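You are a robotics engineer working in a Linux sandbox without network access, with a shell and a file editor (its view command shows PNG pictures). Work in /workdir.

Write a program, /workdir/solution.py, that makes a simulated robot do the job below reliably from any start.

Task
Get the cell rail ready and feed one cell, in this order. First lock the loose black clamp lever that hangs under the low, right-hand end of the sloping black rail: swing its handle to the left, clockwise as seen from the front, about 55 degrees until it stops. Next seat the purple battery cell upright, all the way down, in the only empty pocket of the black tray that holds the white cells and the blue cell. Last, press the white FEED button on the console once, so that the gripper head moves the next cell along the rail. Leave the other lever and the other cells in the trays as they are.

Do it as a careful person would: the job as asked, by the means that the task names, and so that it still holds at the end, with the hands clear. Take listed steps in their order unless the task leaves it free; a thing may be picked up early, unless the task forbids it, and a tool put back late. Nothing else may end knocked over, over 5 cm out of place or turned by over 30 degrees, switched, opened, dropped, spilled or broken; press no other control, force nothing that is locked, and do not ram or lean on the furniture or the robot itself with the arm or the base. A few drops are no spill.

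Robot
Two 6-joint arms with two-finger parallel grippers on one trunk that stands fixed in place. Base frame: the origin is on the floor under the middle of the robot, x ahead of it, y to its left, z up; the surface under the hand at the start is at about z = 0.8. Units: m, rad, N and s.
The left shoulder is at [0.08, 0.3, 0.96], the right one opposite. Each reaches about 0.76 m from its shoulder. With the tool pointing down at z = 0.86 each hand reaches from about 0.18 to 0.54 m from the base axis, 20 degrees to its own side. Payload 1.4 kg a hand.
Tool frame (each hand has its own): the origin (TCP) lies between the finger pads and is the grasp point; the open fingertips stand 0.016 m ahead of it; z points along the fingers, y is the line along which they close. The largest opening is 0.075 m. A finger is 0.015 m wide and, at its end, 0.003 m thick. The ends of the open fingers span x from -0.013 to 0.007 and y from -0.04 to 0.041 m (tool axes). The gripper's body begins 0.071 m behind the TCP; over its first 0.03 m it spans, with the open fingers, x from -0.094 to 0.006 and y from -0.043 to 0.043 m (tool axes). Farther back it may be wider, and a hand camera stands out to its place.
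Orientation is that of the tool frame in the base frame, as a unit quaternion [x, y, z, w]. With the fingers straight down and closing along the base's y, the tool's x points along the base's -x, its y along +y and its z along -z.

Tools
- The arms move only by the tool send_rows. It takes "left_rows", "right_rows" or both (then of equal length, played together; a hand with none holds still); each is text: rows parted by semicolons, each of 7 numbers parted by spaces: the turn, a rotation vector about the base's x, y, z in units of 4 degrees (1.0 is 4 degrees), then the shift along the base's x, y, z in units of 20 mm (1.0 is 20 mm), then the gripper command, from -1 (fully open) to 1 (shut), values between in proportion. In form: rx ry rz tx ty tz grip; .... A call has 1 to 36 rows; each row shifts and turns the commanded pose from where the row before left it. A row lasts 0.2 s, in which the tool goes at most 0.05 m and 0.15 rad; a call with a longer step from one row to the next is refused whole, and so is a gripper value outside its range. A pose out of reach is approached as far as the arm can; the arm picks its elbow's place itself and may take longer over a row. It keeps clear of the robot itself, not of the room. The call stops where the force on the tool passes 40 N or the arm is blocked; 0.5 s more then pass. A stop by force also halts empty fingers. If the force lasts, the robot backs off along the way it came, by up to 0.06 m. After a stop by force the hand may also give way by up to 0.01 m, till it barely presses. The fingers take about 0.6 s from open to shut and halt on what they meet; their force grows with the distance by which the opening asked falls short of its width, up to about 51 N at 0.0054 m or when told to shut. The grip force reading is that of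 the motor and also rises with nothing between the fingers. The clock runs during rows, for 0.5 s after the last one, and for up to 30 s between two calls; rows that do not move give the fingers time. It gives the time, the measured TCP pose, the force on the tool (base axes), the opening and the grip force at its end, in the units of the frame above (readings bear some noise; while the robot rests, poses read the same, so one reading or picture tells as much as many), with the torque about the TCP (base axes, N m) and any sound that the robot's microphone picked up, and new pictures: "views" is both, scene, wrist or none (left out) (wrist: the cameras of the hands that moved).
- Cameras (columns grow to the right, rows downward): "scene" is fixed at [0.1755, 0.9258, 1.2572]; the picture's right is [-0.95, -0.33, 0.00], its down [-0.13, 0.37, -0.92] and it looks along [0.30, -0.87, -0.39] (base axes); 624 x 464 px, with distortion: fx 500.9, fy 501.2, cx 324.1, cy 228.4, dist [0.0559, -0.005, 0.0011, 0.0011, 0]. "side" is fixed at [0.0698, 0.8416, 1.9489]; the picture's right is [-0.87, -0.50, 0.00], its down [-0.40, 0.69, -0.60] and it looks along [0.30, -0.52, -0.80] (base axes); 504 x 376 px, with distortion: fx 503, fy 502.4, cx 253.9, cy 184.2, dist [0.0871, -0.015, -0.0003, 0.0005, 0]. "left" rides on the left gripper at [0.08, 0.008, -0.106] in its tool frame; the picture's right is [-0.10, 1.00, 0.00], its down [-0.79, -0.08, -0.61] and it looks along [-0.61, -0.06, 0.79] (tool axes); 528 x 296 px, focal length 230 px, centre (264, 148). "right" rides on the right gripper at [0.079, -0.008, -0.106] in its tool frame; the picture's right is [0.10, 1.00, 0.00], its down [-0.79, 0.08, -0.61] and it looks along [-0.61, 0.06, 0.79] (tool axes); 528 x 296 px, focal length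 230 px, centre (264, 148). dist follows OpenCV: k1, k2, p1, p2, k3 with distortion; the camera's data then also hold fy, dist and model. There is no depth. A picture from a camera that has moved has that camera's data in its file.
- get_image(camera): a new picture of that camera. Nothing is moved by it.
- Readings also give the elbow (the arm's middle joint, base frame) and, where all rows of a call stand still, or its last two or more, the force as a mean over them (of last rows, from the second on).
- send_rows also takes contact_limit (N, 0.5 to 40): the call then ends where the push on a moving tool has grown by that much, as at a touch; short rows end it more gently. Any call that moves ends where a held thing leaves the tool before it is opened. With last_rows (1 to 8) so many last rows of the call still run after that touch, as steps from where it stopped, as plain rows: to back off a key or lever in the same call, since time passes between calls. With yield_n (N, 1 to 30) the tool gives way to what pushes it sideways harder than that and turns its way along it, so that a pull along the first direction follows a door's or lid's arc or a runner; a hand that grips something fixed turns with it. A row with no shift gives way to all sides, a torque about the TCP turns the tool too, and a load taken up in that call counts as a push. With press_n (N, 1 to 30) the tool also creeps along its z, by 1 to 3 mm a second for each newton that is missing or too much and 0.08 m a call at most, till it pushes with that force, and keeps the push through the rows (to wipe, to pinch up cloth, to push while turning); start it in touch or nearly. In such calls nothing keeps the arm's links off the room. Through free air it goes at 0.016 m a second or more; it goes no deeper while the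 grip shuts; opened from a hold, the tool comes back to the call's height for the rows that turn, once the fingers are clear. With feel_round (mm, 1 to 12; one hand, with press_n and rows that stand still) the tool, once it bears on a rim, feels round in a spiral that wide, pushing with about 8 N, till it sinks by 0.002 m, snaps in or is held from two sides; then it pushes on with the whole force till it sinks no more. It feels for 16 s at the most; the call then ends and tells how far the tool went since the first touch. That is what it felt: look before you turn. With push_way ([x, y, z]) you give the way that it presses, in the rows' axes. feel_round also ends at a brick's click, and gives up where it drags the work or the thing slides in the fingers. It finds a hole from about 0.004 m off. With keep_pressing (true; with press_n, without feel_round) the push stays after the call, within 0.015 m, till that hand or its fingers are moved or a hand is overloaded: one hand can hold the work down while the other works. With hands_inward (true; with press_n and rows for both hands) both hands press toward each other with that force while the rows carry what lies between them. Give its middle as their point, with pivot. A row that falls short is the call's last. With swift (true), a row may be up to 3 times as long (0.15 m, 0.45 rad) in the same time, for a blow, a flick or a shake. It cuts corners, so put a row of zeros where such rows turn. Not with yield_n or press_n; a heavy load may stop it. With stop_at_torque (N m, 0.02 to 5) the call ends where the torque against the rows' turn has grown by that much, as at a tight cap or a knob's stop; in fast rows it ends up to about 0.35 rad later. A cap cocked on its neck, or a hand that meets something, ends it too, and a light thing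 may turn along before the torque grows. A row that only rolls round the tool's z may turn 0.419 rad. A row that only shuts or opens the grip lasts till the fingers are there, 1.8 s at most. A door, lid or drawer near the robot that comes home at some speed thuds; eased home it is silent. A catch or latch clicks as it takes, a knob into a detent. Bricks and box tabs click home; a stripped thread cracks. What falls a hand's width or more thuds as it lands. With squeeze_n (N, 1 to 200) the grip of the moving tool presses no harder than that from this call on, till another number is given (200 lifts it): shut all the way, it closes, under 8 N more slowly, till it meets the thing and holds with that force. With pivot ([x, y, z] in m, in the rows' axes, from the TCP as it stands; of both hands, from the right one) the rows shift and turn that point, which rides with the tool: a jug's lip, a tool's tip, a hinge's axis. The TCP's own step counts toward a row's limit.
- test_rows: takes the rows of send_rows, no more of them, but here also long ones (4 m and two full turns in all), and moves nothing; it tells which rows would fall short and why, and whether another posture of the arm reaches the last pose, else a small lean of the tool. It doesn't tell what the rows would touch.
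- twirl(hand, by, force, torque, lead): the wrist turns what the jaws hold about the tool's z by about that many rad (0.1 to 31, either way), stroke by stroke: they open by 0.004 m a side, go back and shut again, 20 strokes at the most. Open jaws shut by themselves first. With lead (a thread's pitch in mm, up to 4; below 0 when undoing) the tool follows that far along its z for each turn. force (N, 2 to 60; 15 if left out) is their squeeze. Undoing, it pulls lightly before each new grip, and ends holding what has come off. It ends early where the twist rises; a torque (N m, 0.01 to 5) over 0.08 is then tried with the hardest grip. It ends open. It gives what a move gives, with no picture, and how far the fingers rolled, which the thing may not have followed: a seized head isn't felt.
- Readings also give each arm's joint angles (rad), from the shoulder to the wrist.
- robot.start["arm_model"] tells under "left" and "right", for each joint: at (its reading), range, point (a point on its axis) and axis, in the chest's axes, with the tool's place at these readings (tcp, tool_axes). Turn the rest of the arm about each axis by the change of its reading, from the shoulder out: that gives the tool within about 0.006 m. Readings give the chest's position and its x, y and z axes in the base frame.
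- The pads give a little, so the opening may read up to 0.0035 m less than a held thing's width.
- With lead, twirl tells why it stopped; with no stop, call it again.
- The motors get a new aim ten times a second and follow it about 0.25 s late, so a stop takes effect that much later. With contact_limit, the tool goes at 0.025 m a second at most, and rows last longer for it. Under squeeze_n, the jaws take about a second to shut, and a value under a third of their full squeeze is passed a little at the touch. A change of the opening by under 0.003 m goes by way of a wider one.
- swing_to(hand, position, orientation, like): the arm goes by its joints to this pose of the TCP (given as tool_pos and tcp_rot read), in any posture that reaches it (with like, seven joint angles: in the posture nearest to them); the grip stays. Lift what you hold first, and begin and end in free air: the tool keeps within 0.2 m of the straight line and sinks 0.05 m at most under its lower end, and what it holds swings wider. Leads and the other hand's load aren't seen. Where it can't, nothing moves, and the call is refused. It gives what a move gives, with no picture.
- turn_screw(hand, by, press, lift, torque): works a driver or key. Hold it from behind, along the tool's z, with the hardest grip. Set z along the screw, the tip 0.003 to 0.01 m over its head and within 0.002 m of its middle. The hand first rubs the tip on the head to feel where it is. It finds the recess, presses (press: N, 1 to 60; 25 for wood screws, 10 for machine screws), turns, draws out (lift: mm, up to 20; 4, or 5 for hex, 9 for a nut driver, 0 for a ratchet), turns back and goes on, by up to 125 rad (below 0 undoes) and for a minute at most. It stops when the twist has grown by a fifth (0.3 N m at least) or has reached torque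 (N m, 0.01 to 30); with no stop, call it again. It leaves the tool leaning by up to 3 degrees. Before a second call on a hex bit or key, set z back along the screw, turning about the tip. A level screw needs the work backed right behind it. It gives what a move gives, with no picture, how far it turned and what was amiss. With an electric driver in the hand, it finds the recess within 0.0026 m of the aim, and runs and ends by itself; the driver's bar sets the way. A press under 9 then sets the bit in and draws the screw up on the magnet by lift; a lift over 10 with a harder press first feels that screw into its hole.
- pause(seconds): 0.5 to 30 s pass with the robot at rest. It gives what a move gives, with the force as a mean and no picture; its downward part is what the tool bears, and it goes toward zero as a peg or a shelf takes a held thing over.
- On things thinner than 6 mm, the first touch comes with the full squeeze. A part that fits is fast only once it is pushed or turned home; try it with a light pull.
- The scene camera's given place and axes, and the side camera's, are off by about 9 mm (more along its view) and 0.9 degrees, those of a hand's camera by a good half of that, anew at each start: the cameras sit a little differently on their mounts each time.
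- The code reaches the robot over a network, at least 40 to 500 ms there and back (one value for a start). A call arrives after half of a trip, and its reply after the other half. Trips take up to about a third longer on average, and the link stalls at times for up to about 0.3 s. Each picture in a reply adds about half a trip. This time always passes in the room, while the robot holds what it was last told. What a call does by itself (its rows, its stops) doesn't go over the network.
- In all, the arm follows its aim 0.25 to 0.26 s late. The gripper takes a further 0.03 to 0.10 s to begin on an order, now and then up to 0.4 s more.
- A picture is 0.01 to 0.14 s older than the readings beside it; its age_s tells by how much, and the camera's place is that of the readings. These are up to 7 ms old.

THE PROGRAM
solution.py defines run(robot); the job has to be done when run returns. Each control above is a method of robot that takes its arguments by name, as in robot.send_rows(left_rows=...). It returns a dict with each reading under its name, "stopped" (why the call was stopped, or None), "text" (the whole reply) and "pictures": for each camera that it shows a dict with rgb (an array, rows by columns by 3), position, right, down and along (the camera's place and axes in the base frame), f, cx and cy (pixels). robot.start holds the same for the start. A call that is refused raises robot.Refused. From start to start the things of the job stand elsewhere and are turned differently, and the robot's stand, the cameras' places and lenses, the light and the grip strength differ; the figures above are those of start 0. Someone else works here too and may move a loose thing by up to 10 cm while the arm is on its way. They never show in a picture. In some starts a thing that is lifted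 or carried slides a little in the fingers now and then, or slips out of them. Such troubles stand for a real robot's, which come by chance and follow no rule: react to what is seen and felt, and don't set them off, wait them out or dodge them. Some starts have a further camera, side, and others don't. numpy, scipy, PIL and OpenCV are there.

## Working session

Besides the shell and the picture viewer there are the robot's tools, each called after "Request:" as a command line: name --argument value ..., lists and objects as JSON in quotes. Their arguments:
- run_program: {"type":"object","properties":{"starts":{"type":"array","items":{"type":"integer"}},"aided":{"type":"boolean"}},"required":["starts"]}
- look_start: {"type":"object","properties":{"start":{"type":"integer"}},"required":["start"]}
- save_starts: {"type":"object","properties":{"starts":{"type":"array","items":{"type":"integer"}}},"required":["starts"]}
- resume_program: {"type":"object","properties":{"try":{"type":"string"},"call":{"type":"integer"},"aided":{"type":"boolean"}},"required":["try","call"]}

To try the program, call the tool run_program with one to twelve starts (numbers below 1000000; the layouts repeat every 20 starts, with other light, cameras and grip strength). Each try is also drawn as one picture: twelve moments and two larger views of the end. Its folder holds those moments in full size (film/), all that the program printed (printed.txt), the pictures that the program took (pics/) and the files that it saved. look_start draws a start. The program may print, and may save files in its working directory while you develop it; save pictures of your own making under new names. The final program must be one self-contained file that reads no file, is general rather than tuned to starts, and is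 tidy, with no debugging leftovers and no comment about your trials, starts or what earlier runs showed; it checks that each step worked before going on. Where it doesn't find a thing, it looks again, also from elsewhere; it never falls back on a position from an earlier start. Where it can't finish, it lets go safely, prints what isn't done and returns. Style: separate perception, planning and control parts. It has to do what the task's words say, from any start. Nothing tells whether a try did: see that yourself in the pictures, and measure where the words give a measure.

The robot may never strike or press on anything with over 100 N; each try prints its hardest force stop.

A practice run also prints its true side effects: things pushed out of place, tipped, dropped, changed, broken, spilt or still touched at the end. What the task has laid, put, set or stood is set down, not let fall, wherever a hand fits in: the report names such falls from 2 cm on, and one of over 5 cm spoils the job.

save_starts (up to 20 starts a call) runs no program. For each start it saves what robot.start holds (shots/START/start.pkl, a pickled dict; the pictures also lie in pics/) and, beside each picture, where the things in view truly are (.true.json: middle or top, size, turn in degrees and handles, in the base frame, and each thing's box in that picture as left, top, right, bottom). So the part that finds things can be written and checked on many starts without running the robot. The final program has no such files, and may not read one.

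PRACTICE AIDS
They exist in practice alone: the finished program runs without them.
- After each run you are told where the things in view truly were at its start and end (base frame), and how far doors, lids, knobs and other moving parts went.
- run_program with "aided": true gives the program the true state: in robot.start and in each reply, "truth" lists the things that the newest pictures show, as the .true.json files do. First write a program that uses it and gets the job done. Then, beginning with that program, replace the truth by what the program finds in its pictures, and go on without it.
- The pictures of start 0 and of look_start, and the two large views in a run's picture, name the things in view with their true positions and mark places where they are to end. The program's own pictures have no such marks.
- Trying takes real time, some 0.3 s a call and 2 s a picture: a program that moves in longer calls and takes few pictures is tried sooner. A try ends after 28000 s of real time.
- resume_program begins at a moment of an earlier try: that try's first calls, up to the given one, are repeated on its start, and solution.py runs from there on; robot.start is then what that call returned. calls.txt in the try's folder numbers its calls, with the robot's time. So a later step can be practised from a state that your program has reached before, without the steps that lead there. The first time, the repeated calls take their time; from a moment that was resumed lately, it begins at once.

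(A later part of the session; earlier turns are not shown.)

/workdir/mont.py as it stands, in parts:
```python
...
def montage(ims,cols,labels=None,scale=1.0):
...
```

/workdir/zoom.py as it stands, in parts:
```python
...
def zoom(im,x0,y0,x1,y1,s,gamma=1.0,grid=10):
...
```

```bash
cd /workdir && cat exp/fing.py && cat exp/man.py && cat mont.py zoom.py && cat runs/005_start9/calls.txt | cut -c1-150 && ls runs/005_start9/pics | head -80
```

```text
from vis import *
import sys; sys.path.insert(0,'.')
from mont import montage
data=[]
for s in range(40):
    d=pickle.load(open(f'shots/{s}/start.pkl','rb'))
    for h in('left','right'): data.append([s,h,[(d['pictures'][h]['rgb'],d[h+'_width'])]])
for s,h in((2,'right'),(0,'left')):
    L=pickle.load(open(f'runs/004_start{s}/log.pkl','rb'))
    for e in data:
        if e[:2]==[s,h]: e[2]+=[(L[i]['pictures'][h]['rgb'],L[i][h+'_width']) for i in (4,5,6,7)]
V=np.array([[.005,0,.016],[.005,.0017,.016],[.008,.007,-.012],[.009,.02,-.042],[-.005,0,.016],[-.035,0,-.028]])
# manual init
M=nominal('right')
obs=[(0,-1,.0751,201,109),(1,-1,.0751,198,108),(2,-1,.0751,174,134),(4,-1,.0751,202,123),(0,1,.0751,326.5,120),(1,1,.0751,330,120),(2,1,.0751,351,148),(4,1,.0751,322,135),(1,-1,0,262,114),(1,1,0,267,114.5),(2,-1,0,252,141),(2,1,0,278,144),(3,-1,.0751,110,180),(3,-1,0,211,189),(3,1,.0751,410,201),(3,1,0,317,197),(5,-1,.0751,189,210),(5,1,.0751,322.5,222)]
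def P3(V,sg,w): return np.c_[V[:,0],sg*(w/2+V[:,1]),V[:,2]]
def res(x):
    W=V+x[6:].reshape(-1,3); C=M@ex(x[:6])
    return np.r_[np.concatenate([proj(C,P3(W,sg,w)[i])-[u,v] for i,sg,w,u,v in obs]),x[:3]/.004,x[3:6]/.006,x[6:9]/.0005,x[9:]/.01,W[[0,4,5],1]/.0001]
x=least_squares(res,np.zeros(24)).x; V=V+x[6:].reshape(-1,3); print(x[:6],V)
EDG=[(0,1,[.5]),(1,2,np.linspace(.12,.85,9)),(2,3,np.linspace(.1,.9,9)),(4,0,[.3,.5,.7]),(5,4,np.linspace(.1,.9,10))]
def samples(V,w):
    P=[];D=[]
    for sg in(-1,1):
        Q=P3(V,sg,w)
        for a,b,ts in EDG:
            for t in ts: P.append(Q[a]+t*(Q[b]-Q[a]));D.append((Q[b]-Q[a])*sg)
    return np.array(P),np.array(D)
def pn(C,P,D):
    p=proj(C,P);t=proj(C,P+1e-3*D)-p;t/=np.linalg.norm(t,axis=1)[:,None]
    return p,np.c_[t[:,1],-t[:,0]]
X=[]
for s,h,ims in data:
    M=nominal(h);rgb,w=ims[0];g=np.log(cv2.GaussianBlur(gray(rgb),(0,0),1.5)+10);P,D=samples(V,w)
    best=(-9,0)
    _,n=pn(M,P,D)
    G=np.stack(np.meshgrid(np.arange(-.012,.0121,.0015),np.arange(-.012,.0121,.0015),np.arange(-.018,.0181,.003)),-1).reshape(-1,3)
    Q=((P-M[:3,3])@M[:3,:3])[None]-G[:,None]; p=Q[...,:2]/Q[...,2:]*F+[CX,CY]
    sm=lambda q:cv2.remap(g,q[...,0].astype(np.float32),q[...,1].astype(np.float32),1)
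    sc=np.minimum(sm(p+2*n)-sm(p-2*n),.7).mean(1)
    X.append(np.r_[G[sc.argmax()],0,0,0])
X=np.array(X)
for it,reach in enumerate((4,3,2,2,2,2)):
    rows=[];H=np.zeros((18,18));b=np.zeros(18);keep=[];R=[]
    for k,(s,h,ims) in enumerate(data):
        M=nominal(h);O=[]
        for rgb,w in ims:
            p,n=pn(M@ex(X[k]),*samples(V,w));q,ok,_=search(gray(rgb),p,n,reach,8,tang=(-.5,.5));O.append((q,n,ok,w))
        def f(y): return np.concatenate([((proj(M@ex(X[k]+y[:6]),samples(V+y[6:].reshape(-1,3),w)[0])-q)*n).sum(1)[ok] for q,n,ok,w in O])
        r=f(np.zeros(24));J=np.array([(f(e*1e-6)-r)/1e-6 for e in np.eye(24)]).T
        wt=1/(1+(r/(.25*reach))**2)/.3**2;R.append(np.median(np.abs(r)))
        A=J.T@(J*wt[:,None]);g=J.T@(wt*r);pr=1/np.array([.003,.003,.005,.006,.006,.006])**2
        A[:6,:6]+=np.diag(pr);g[:6]+=pr*X[k]
        Ai=inv(A[:6,:6]);H+=A[6:,6:]-A[6:,:6]@Ai@A[:6,6:];b+=g[6:]-A[6:,:6]@Ai@g[:6];keep.append((Ai,A[:6,6:],g[:6]))
    dv=-np.linalg.solve(H+np.eye(18)/.0003**2,b);V=V+dv.reshape(-1,3)
    for k,(Ai,B,g) in enumerate(keep): X[k]-=Ai@(g+B@dv)
    print(it,np.mean(R),np.max(R))
print(V*1e3);print(X.mean(0),X.std(0),np.abs(X).max(0))
pickle.dump((V,X),open('exp/fing.pkl','wb'))
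ims=[]
for k in (0,5,11,27,35,60):
    s,h,I=data[k];ims.append(draw(I[0][0],[(pn(nominal(h)@ex(X[k]),*samples(V,I[0][1]))[0],(0,0,255))]))
cv2.imwrite('v/a.png',montage(ims,2))
ims=[]
for k,(s,h,I) in enumerate(data):
    if len(I)>1:
        L=pickle.load(open(f'runs/004_start{s}/log.pkl','rb'))
        for rgb,w in I+[(L[8]['pictures'][h]['rgb'],0)]:
            p,n=pn(nominal(h)@ex(X[k]),*samples(V,w));q,ok,_=search(gray(rgb),p,n,3,8)
            r=((q-p)*n).sum(1); print(s,w,r[[0,3,6,12,20,24,28]].round(2),r[32:][[0,3,6,12,20,24,28]].round(2))
            if w in(0,I[0][1]): ims.append(draw(rgb,[(p,(0,0,255))],6)[600:1100,1000:2200])
cv2.imwrite('v/a.png',montage(ims[:3],1))
from vis import *
L0=pickle.load(open('runs/004_start0/log.pkl','rb'));L2=pickle.load(open('runs/004_start2/log.pkl','rb'))
V,X=pickle.load(open('exp/fing.pkl','rb'))
C=[camT(L0[10]['pictures']['left'])@ex(X[0]),camT(L2[10]['pictures']['right'])@ex(X[5])]
O=[np.array([.517,.421,.8]),np.array([.517,-.079,.8])]
par=dict(x0=-.03,x1=.08,y0=-.24,y1=.02,zp=.053,dx0=.04,dx1=.065,dy0=-.17,dy1=0,ax=.3,ay0=-.16,ay1=-.05,bx=.3,by0=.1,by1=.2,cx0=0,cx1=.05,cy0=-.34,cy1=-.26,tx0=0,ty0=.05,ty1=.22,tx1=.1,tz=.026,px=.075)
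def pts(p):
    g=type('o',(),p)
    return {'w':(0,0,.0605),'b':(0,-.04,.060),'y':(0,-.08,.060),'g':(0,-.12,.060),'p00':(g.x0,g.y0,.053),'p01':(g.x0,g.y1,.053),'p11':(g.x1,g.y1,.053),'p10':(g.x1,g.y0,.053),
     'd00':(g.dx0,g.dy0,.054),'d01':(g.dx0,g.dy1,.054),'d11':(g.dx1,g.dy1,.054),'d10':(g.dx1,g.dy0,.054),'a0':(g.ax,g.ay0,0),'a1':(g.ax,g.ay1,0),'b0':(g.bx,g.by0,0),'b1':(g.bx,g.by1,0),'c00':(g.cx0,g.cy0,0),'c01':(g.cx0,g.cy1,0),'c11':(g.cx1,g.cy1,.008),
     't00':(g.tx0,g.ty0,0),'t01':(g.tx0,g.ty1,0),'t10':(g.tx1,g.ty0,0),'t10t':(g.tx1,g.ty0,g.tz),'pk':(.075,.082,g.tz),'blue':(.075,.12,.073),'c1':(.037,.082,.073)}
obs=[dict(w=(347.7,77.3),b=(319.7,78),y=(292.2,79.3),g=(265.2,80.5),p00=(172.3,60),p01=(370.7,50.5),p11=(349,115.3),p10=(196.5,121.8),d00=(239.7,99.3),d01=(345.2,95),d11=(340.2,109.5),d10=(242.3,113.8),a0=(252.7,160),a1=(299.3,158),b0=(376.5,156),b1=(425.5,154),c00=(115,45.3),c01=(165.3,42.7)),
dict(w=(415,81),b=(388.5,79.5),y=(361.3,77.8),g=(334,75.8),p00=(246.7,43.7),p01=(445.7,58.5),p11=(398.3,120),p10=(246.7,110),d00=(300,92),d01=(403.7,99),d11=(392.7,113.7),d10=(296,107.5),a0=(280.5,154),b0=(401.5,161.5),b1=(447,164.5),c00=(179.3,20.3),c01=(233.7,24.5),c11=(235.3,60.5),t00=(437,71),t01=(522.5,76.7),t10=(408,108.7),t10t=(410.5,114.2),pk=(428.5,107.3),blue=(460.5,127.5),c1=(455.5,110.3))]
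K=list(par)
def res(x):
    P=pts(dict(zip(K,x[12:])))
    return np.concatenate([proj(C[i]@ex(x[6*i:6*i+6]),O[i]+P[k])-v for i in(0,1) for k,v in obs[i].items()]+[1e-3*(x[12:]-list(par.values()))])
s=least_squares(res,np.r_[np.zeros(12),list(par.values())]);print(s.x[:12].reshape(4,3),s.fun.std());print({k:round(float(v),4) for k,v in zip(K,s.x[12:])})
print(s.fun.round(1))
import sys,cv2,numpy as np
def montage(ims,cols,labels=None,scale=1.0):
    h=max(i.shape[0] for i in ims); w=max(i.shape[1] for i in ims)
    h=int(h*scale);w=int(w*scale)
    rows=(len(ims)+cols-1)//cols
    M=np.zeros((rows*h,cols*w,3),np.uint8)
    for k,i in enumerate(ims):
        if i.ndim==2: i=cv2.cvtColor(i,cv2.COLOR_GRAY2BGR)
        if scale!=1: i=cv2.resize(i,(int(i.shape[1]*scale),int(i.shape[0]*scale)),interpolation=cv2.INTER_AREA if scale<1 else cv2.INTER_CUBIC)
        i=i.copy()
        if labels: cv2.putText(i,str(labels[k]),(4,16),0,0.5,(0,255,255),1,cv2.LINE_AA)
        r,c=divmod(k,cols); M[r*h:r*h+i.shape[0],c*w:c*w+i.shape[1]]=i
    return M
if __name__=='__main__':
    out,cols,scale=sys.argv[1],int(sys.argv[2]),float(sys.argv[3])
    fs=sys.argv[4:]
    cv2.imwrite(out,montage([cv2.imread(f) for f in fs],cols,[f.replace('/pics','').replace('.png','')[-28:] for f in fs],scale))
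import sys,cv2,numpy as np
def zoom(im,x0,y0,x1,y1,s,gamma=1.0,grid=10):
    c=im[y0:y1,x0:x1]
    c=(255*(c/255.)**gamma).astype(np.uint8)
    c=cv2.resize(c,None,fx=s,fy=s,interpolation=cv2.INTER_CUBIC)
    if grid:
      for x in range((x0+grid-1)//grid*grid,x1,grid):
        X=int((x-x0+.5)*s); cv2.putText(c,str(x),(X-10,10),0,.35,(0,255,255),1)
        for y in range((y0+grid-1)//grid*grid,y1,grid):
            Y=int((y-y0+.5)*s); cv2.circle(c,(X,Y),1,(0,255,255),-1)
      for y in range((y0+grid-1)//grid*grid,y1,grid):
        cv2.putText(c,str(y),(0,int((y-y0+.5)*s)+4),0,.35,(0,255,255),1)
    return c
if __name__=='__main__':
    a=sys.argv; cv2.imwrite(a[1],zoom(cv2.imread(a[2]),*map(int,a[3:7]),float(a[7]),float(a[8]) if len(a)>8 else 1))
1 2.2 s send_rows
2 4.0 s send_rows
3 5.8 s send_rows
4 7.6 s send_rows
5 9.2 s send_rows
6 10.8 s send_rows
7 12.4 s send_rows
8 14.0 s send_rows
9 15.8 s send_rows
10 17.5 s send_rows
11 19.5 s send_rows
12 21.5 s send_rows
13 23.5 s send_rows
14 26.1 s send_rows
15 29.5 s send_rows
16 31.7 s send_rows
17 36.5 s send_rows
18 39.2 s send_rows
19 41.0 s send_rows
20 42.4 s send_rows
21 45.4 s send_rows
22 47.2 s send_rows
23 49.0 s send_rows
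24 50.4 s send_rows
25 52.6 s send_rows
26 55.9 s send_rows
27 58.1 s send_rows
28 60.1 s send_rows
29 61.6 s send_rows
30 63.4 s send_rows
31 65.1 s send_rows
32 68.5 s send_rows
000_left.json
000_left.png
000_right.json
000_right.png
000_scene.json
000_scene.png
000_side.json
000_side.png
001_right.json
001_right.png
002_right.json
002_right.png
003_right.json
003_right.png
005_right.json
005_right.png
006_right.json
006_right.png
007_right.json
007_right.png
008_right.json
008_right.png
010_right.json
010_right.png
011_right.json
011_right.png
012_right.json
012_right.png
014_right.json
014_right.png
015_right.json
015_right.png
016_right.json
016_right.png
018_right.json
018_right.png
019_right.json
019_right.png
021_right.json
021_right.png
022_right.json
022_right.png
024_right.json
024_right.png
025_right.json
025_right.png
026_right.json
026_right.png
028_right.json
028_right.png
029_right.json
029_right.png
030_right.json
030_right.png
032_right.json
032_right.png
034_right.json
034_right.png
036_right.json
036_right.png
037_right.json
037_right.png
038_right.json
038_right.png
040_right.json
040_right.png
040_scene.json
040_scene.png
041_right.json
041_right.png
042_right.json
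042_right.png
```

```bash
cd /workdir && cat > exp/show.py <<'E'
import sys,pickle,cv2,numpy as np
sys.path.insert(0,'/workdir')
from mont import montage
run=sys.argv[1]; cols=int(sys.argv[2]); sc=float(sys.argv[3]); idx=[int(a) for a in sys.argv[4:]]
L=pickle.load(open(f'/workdir/runs/{run}/log.pkl','rb'))
ims=[];lab=[]
for i in (idx or range(len(L))):
    for k,p in L[i].get('pictures',{}).items():
        if k in('left','right'):
            ims.append((255*(p['rgb'][...,::-1]/255.)**.75).astype(np.uint8));lab.append(f'{i} {k}')
cv2.imwrite('/workdir/v/a.png',montage(ims,cols,lab,sc))
E
python3 exp/show.py 005_start13 3 1 1 2 12 13 18 20 21 22 23 24 26 27 28 29 30 31; cat shots/0/pics/000_scene.true.json | python3 -c "
import json,sys
t=json.load(sys.stdin); t=t if isinstance(t,list) else t['things']
for x in t: print({k:v for k,v in x.items() if k!='box'})"
```

```text
{'name': 'right black clamp lever', 'centre': [0.801, 0.217, 0.982], 'handles': [[0.79, 0.2, 0.961]], 'moves': 'turns', 'axis': [-1.0, 0.0, 0.0], 'pivot': [0.796, 0.229, 0.997], 'now': 55.0, 'shut_open': [0.0, 55.0]}
{'name': 'purple returned cell', 'centre': [0.336, 0.317, 0.835], 'size': [0.021, 0.021, 0.07], 'yaw': -24.0, 'tilt': 0, 'foot_top_z': [0.8, 0.87]}
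{'name': 'black infeed tray pocket eight', 'top': [0.432, 0.503, 0.803], 'size': [0.024, 0.024], 'yaw': -90.0}
{'name': 'white feed button', 'centre': [0.517, 0.421, 0.857], 'handles': [[0.517, 0.421, 0.861]], 'moves': 'slides', 'axis': [0.0, 0.0, -1.0], 'now': -0.0, 'shut_open': [0.0, 0.003]}
{'name': 'green cycle button', 'centre': [0.517, 0.301, 0.857], 'handles': [[0.517, 0.301, 0.861]], 'moves': 'slides', 'axis': [0.0, 0.0, -1.0], 'now': -0.0, 'shut_open': [0.0, 0.003]}
{'name': 'black reset button', 'centre': [0.517, 0.261, 0.857], 'handles': [[0.517, 0.261, 0.861]], 'moves': 'slides', 'axis': [0.0, 0.0, -1.0], 'now': -0.0, 'shut_open': [0.0, 0.003]}
{'name': 'yellow label button', 'centre': [0.517, 0.341, 0.857], 'handles': [[0.517, 0.341, 0.861]], 'moves': 'slides', 'axis': [0.0, 0.0, -1.0], 'now': -0.0, 'shut_open': [0.0, 0.003]}
{'name': 'blue push button', 'centre': [0.517, 0.381, 0.857], 'handles': [[0.517, 0.381, 0.861]], 'moves': 'slides', 'axis': [0.0, 0.0, -1.0], 'now': -0.0, 'shut_open': [0.0, 0.003]}
{'name': 'red emergency stop', 'centre': [0.517, 0.208, 0.877], 'handles': [[0.517, 0.208, 0.879]], 'moves': 'slides', 'axis': [0.0, 0.0, -1.0], 'now': 0.0, 'shut_open': [0.0, 0.006]}
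{'name': 'red air valve', 'centre': [0.544, -0.312, 0.935], 'handles': [[0.544, -0.312, 0.941]], 'moves': 'turns', 'axis': [0.0, 0.0, -1.0], 'pivot': [0.544, -0.312, 0.926], 'now': 90.0, 'shut_open': [0.0, 90.0]}
{'name': 'black pressure knob', 'centre': [0.544, -0.357, 0.942], 'handles': [[0.544, -0.357, 0.946]], 'moves': 'turns', 'axis': [0.0, 0.0, -1.0], 'pivot': [0.544, -0.357, 0.926], 'now': 250.0, 'shut_open': [0.0, 300.0]}
{'name': 'red main switch', 'centre': [0.571, 0.208, 0.862], 'handles': [[0.571, 0.208, 0.868]], 'moves': 'turns', 'axis': [0.0, 0.0, -1.0], 'pivot': [0.571, 0.208, 0.853], 'now': 90.0, 'shut_open': [0.0, 90.0]}
{'name': 'sponge', 'centre': [0.525, -0.15, 0.816], 'corners': [[0.561, -0.19, 0.803], [0.548, -0.101, 0.803], [0.489, -0.11, 0.817], [0.502, -0.199, 0.829]], 'top_z': 0.832}
{'name': 'new cell', 'centre': [0.394, 0.503, 0.838], 'size': [0.021, 0.021, 0.07], 'yaw': -61.0, 'tilt': 0, 'foot_top_z': [0.803, 0.873]}
{'name': 'new cell', 'centre': [0.394, 0.541, 0.838], 'size': [0.021, 0.021, 0.07], 'yaw': -99.0, 'tilt': 0, 'foot_top_z': [0.803, 0.873]}
{'name': 'blue returned cell', 'centre': [0.432, 0.541, 0.838], 'size': [0.021, 0.021, 0.07], 'yaw': -70.0, 'tilt': 0, 'foot_top_z': [0.803, 0.873]}
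```

View /workdir/v/a.png

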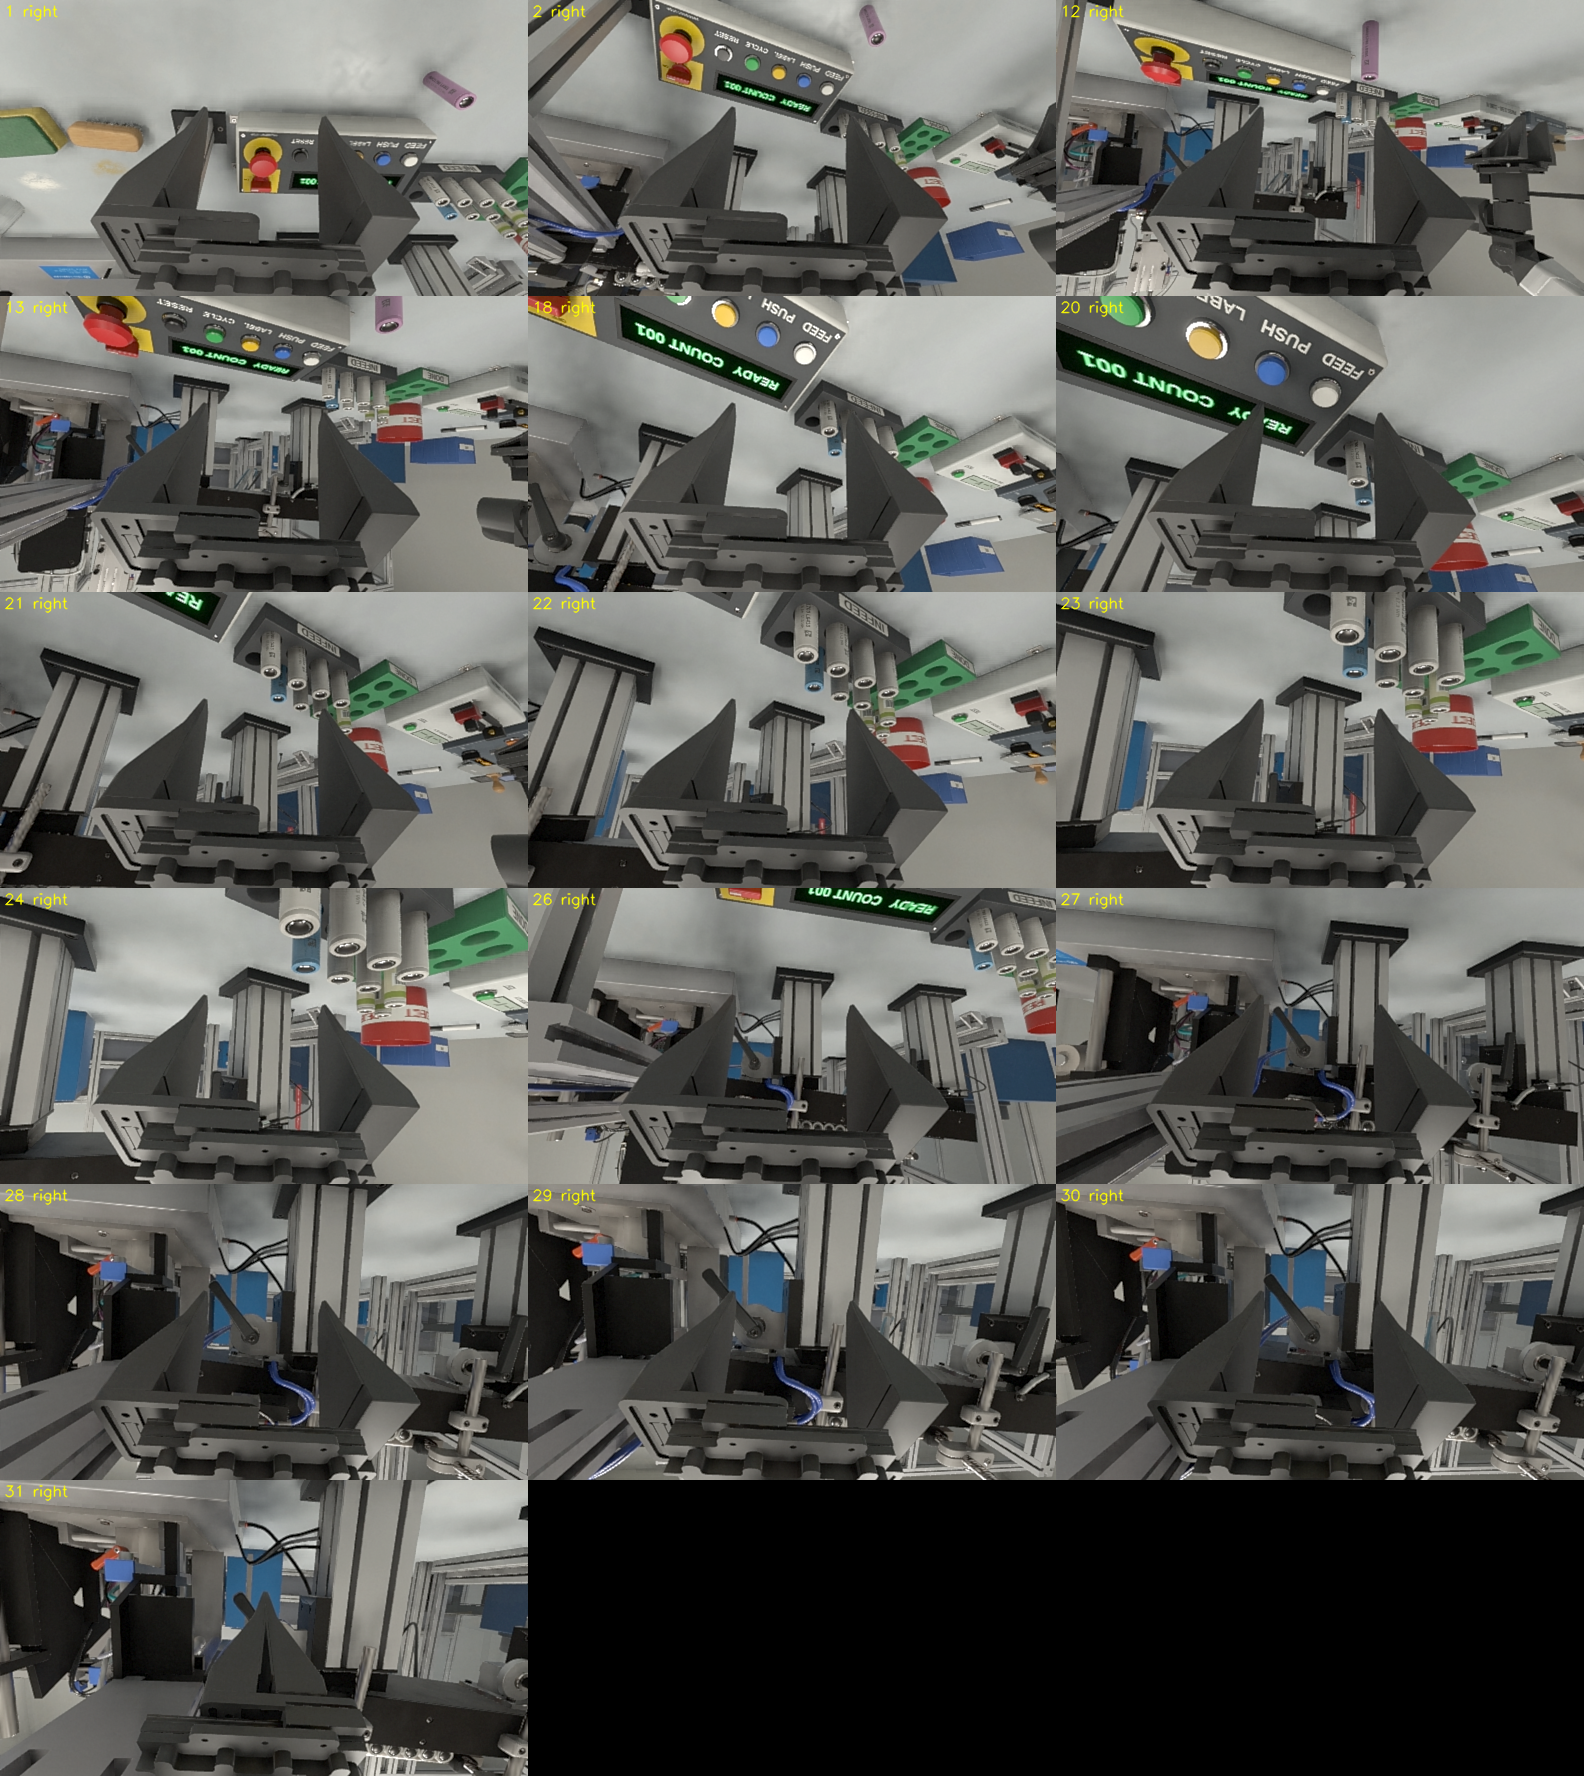

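View /workdir/runs/005_start13/film.png

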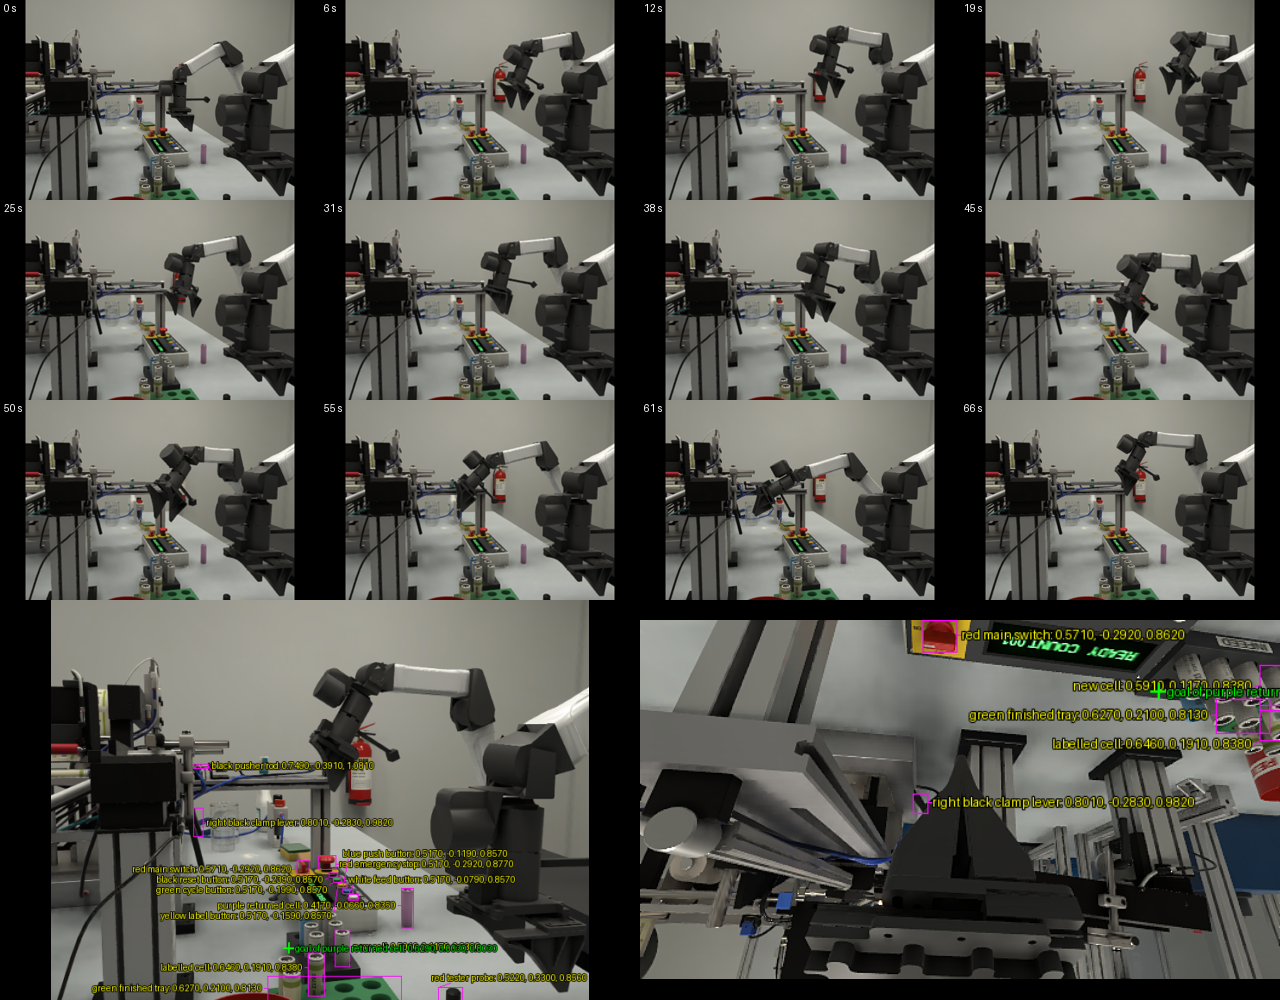

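```bash
cd /workdir && cat > exp/z.py <<'E'
import sys,pickle,cv2,numpy as np
sys.path.insert(0,'/workdir')
from mont import montage
from zoom import zoom
# run:idx:x0,y0,x1,y1:scale ...
ims=[]
for a in sys.argv[2:]:
    run,i,box,sc=a.split(':')
    L=pickle.load(open(f'/workdir/runs/{run}/log.pkl','rb'))
    p=[p for k,p in L[int(i)]['pictures'].items() if k in('left','right')][0]
    ims.append(zoom(p['rgb'][...,::-1],*map(int,box.split(',')),float(sc),.7,20 if float(sc)<5 else 10))
cv2.imwrite('/workdir/v/a.png',montage(ims,int(sys.argv[1])))
E
python3 exp/z.py 1 005_start13:2:110,0,420,150:5 005_start13:20:100,0,410,190:5; python3 exp/show.py 005_start18 3 1 1 2 3 14 15 16 17 21 22 23 24 26 28 30 31; cp v/a.png v/b.png;python3 exp/z.py 1 005_start13:2:110,0,420,150:5 005_start13:20:100,0,410,170:5
```

```text
(no output)
```

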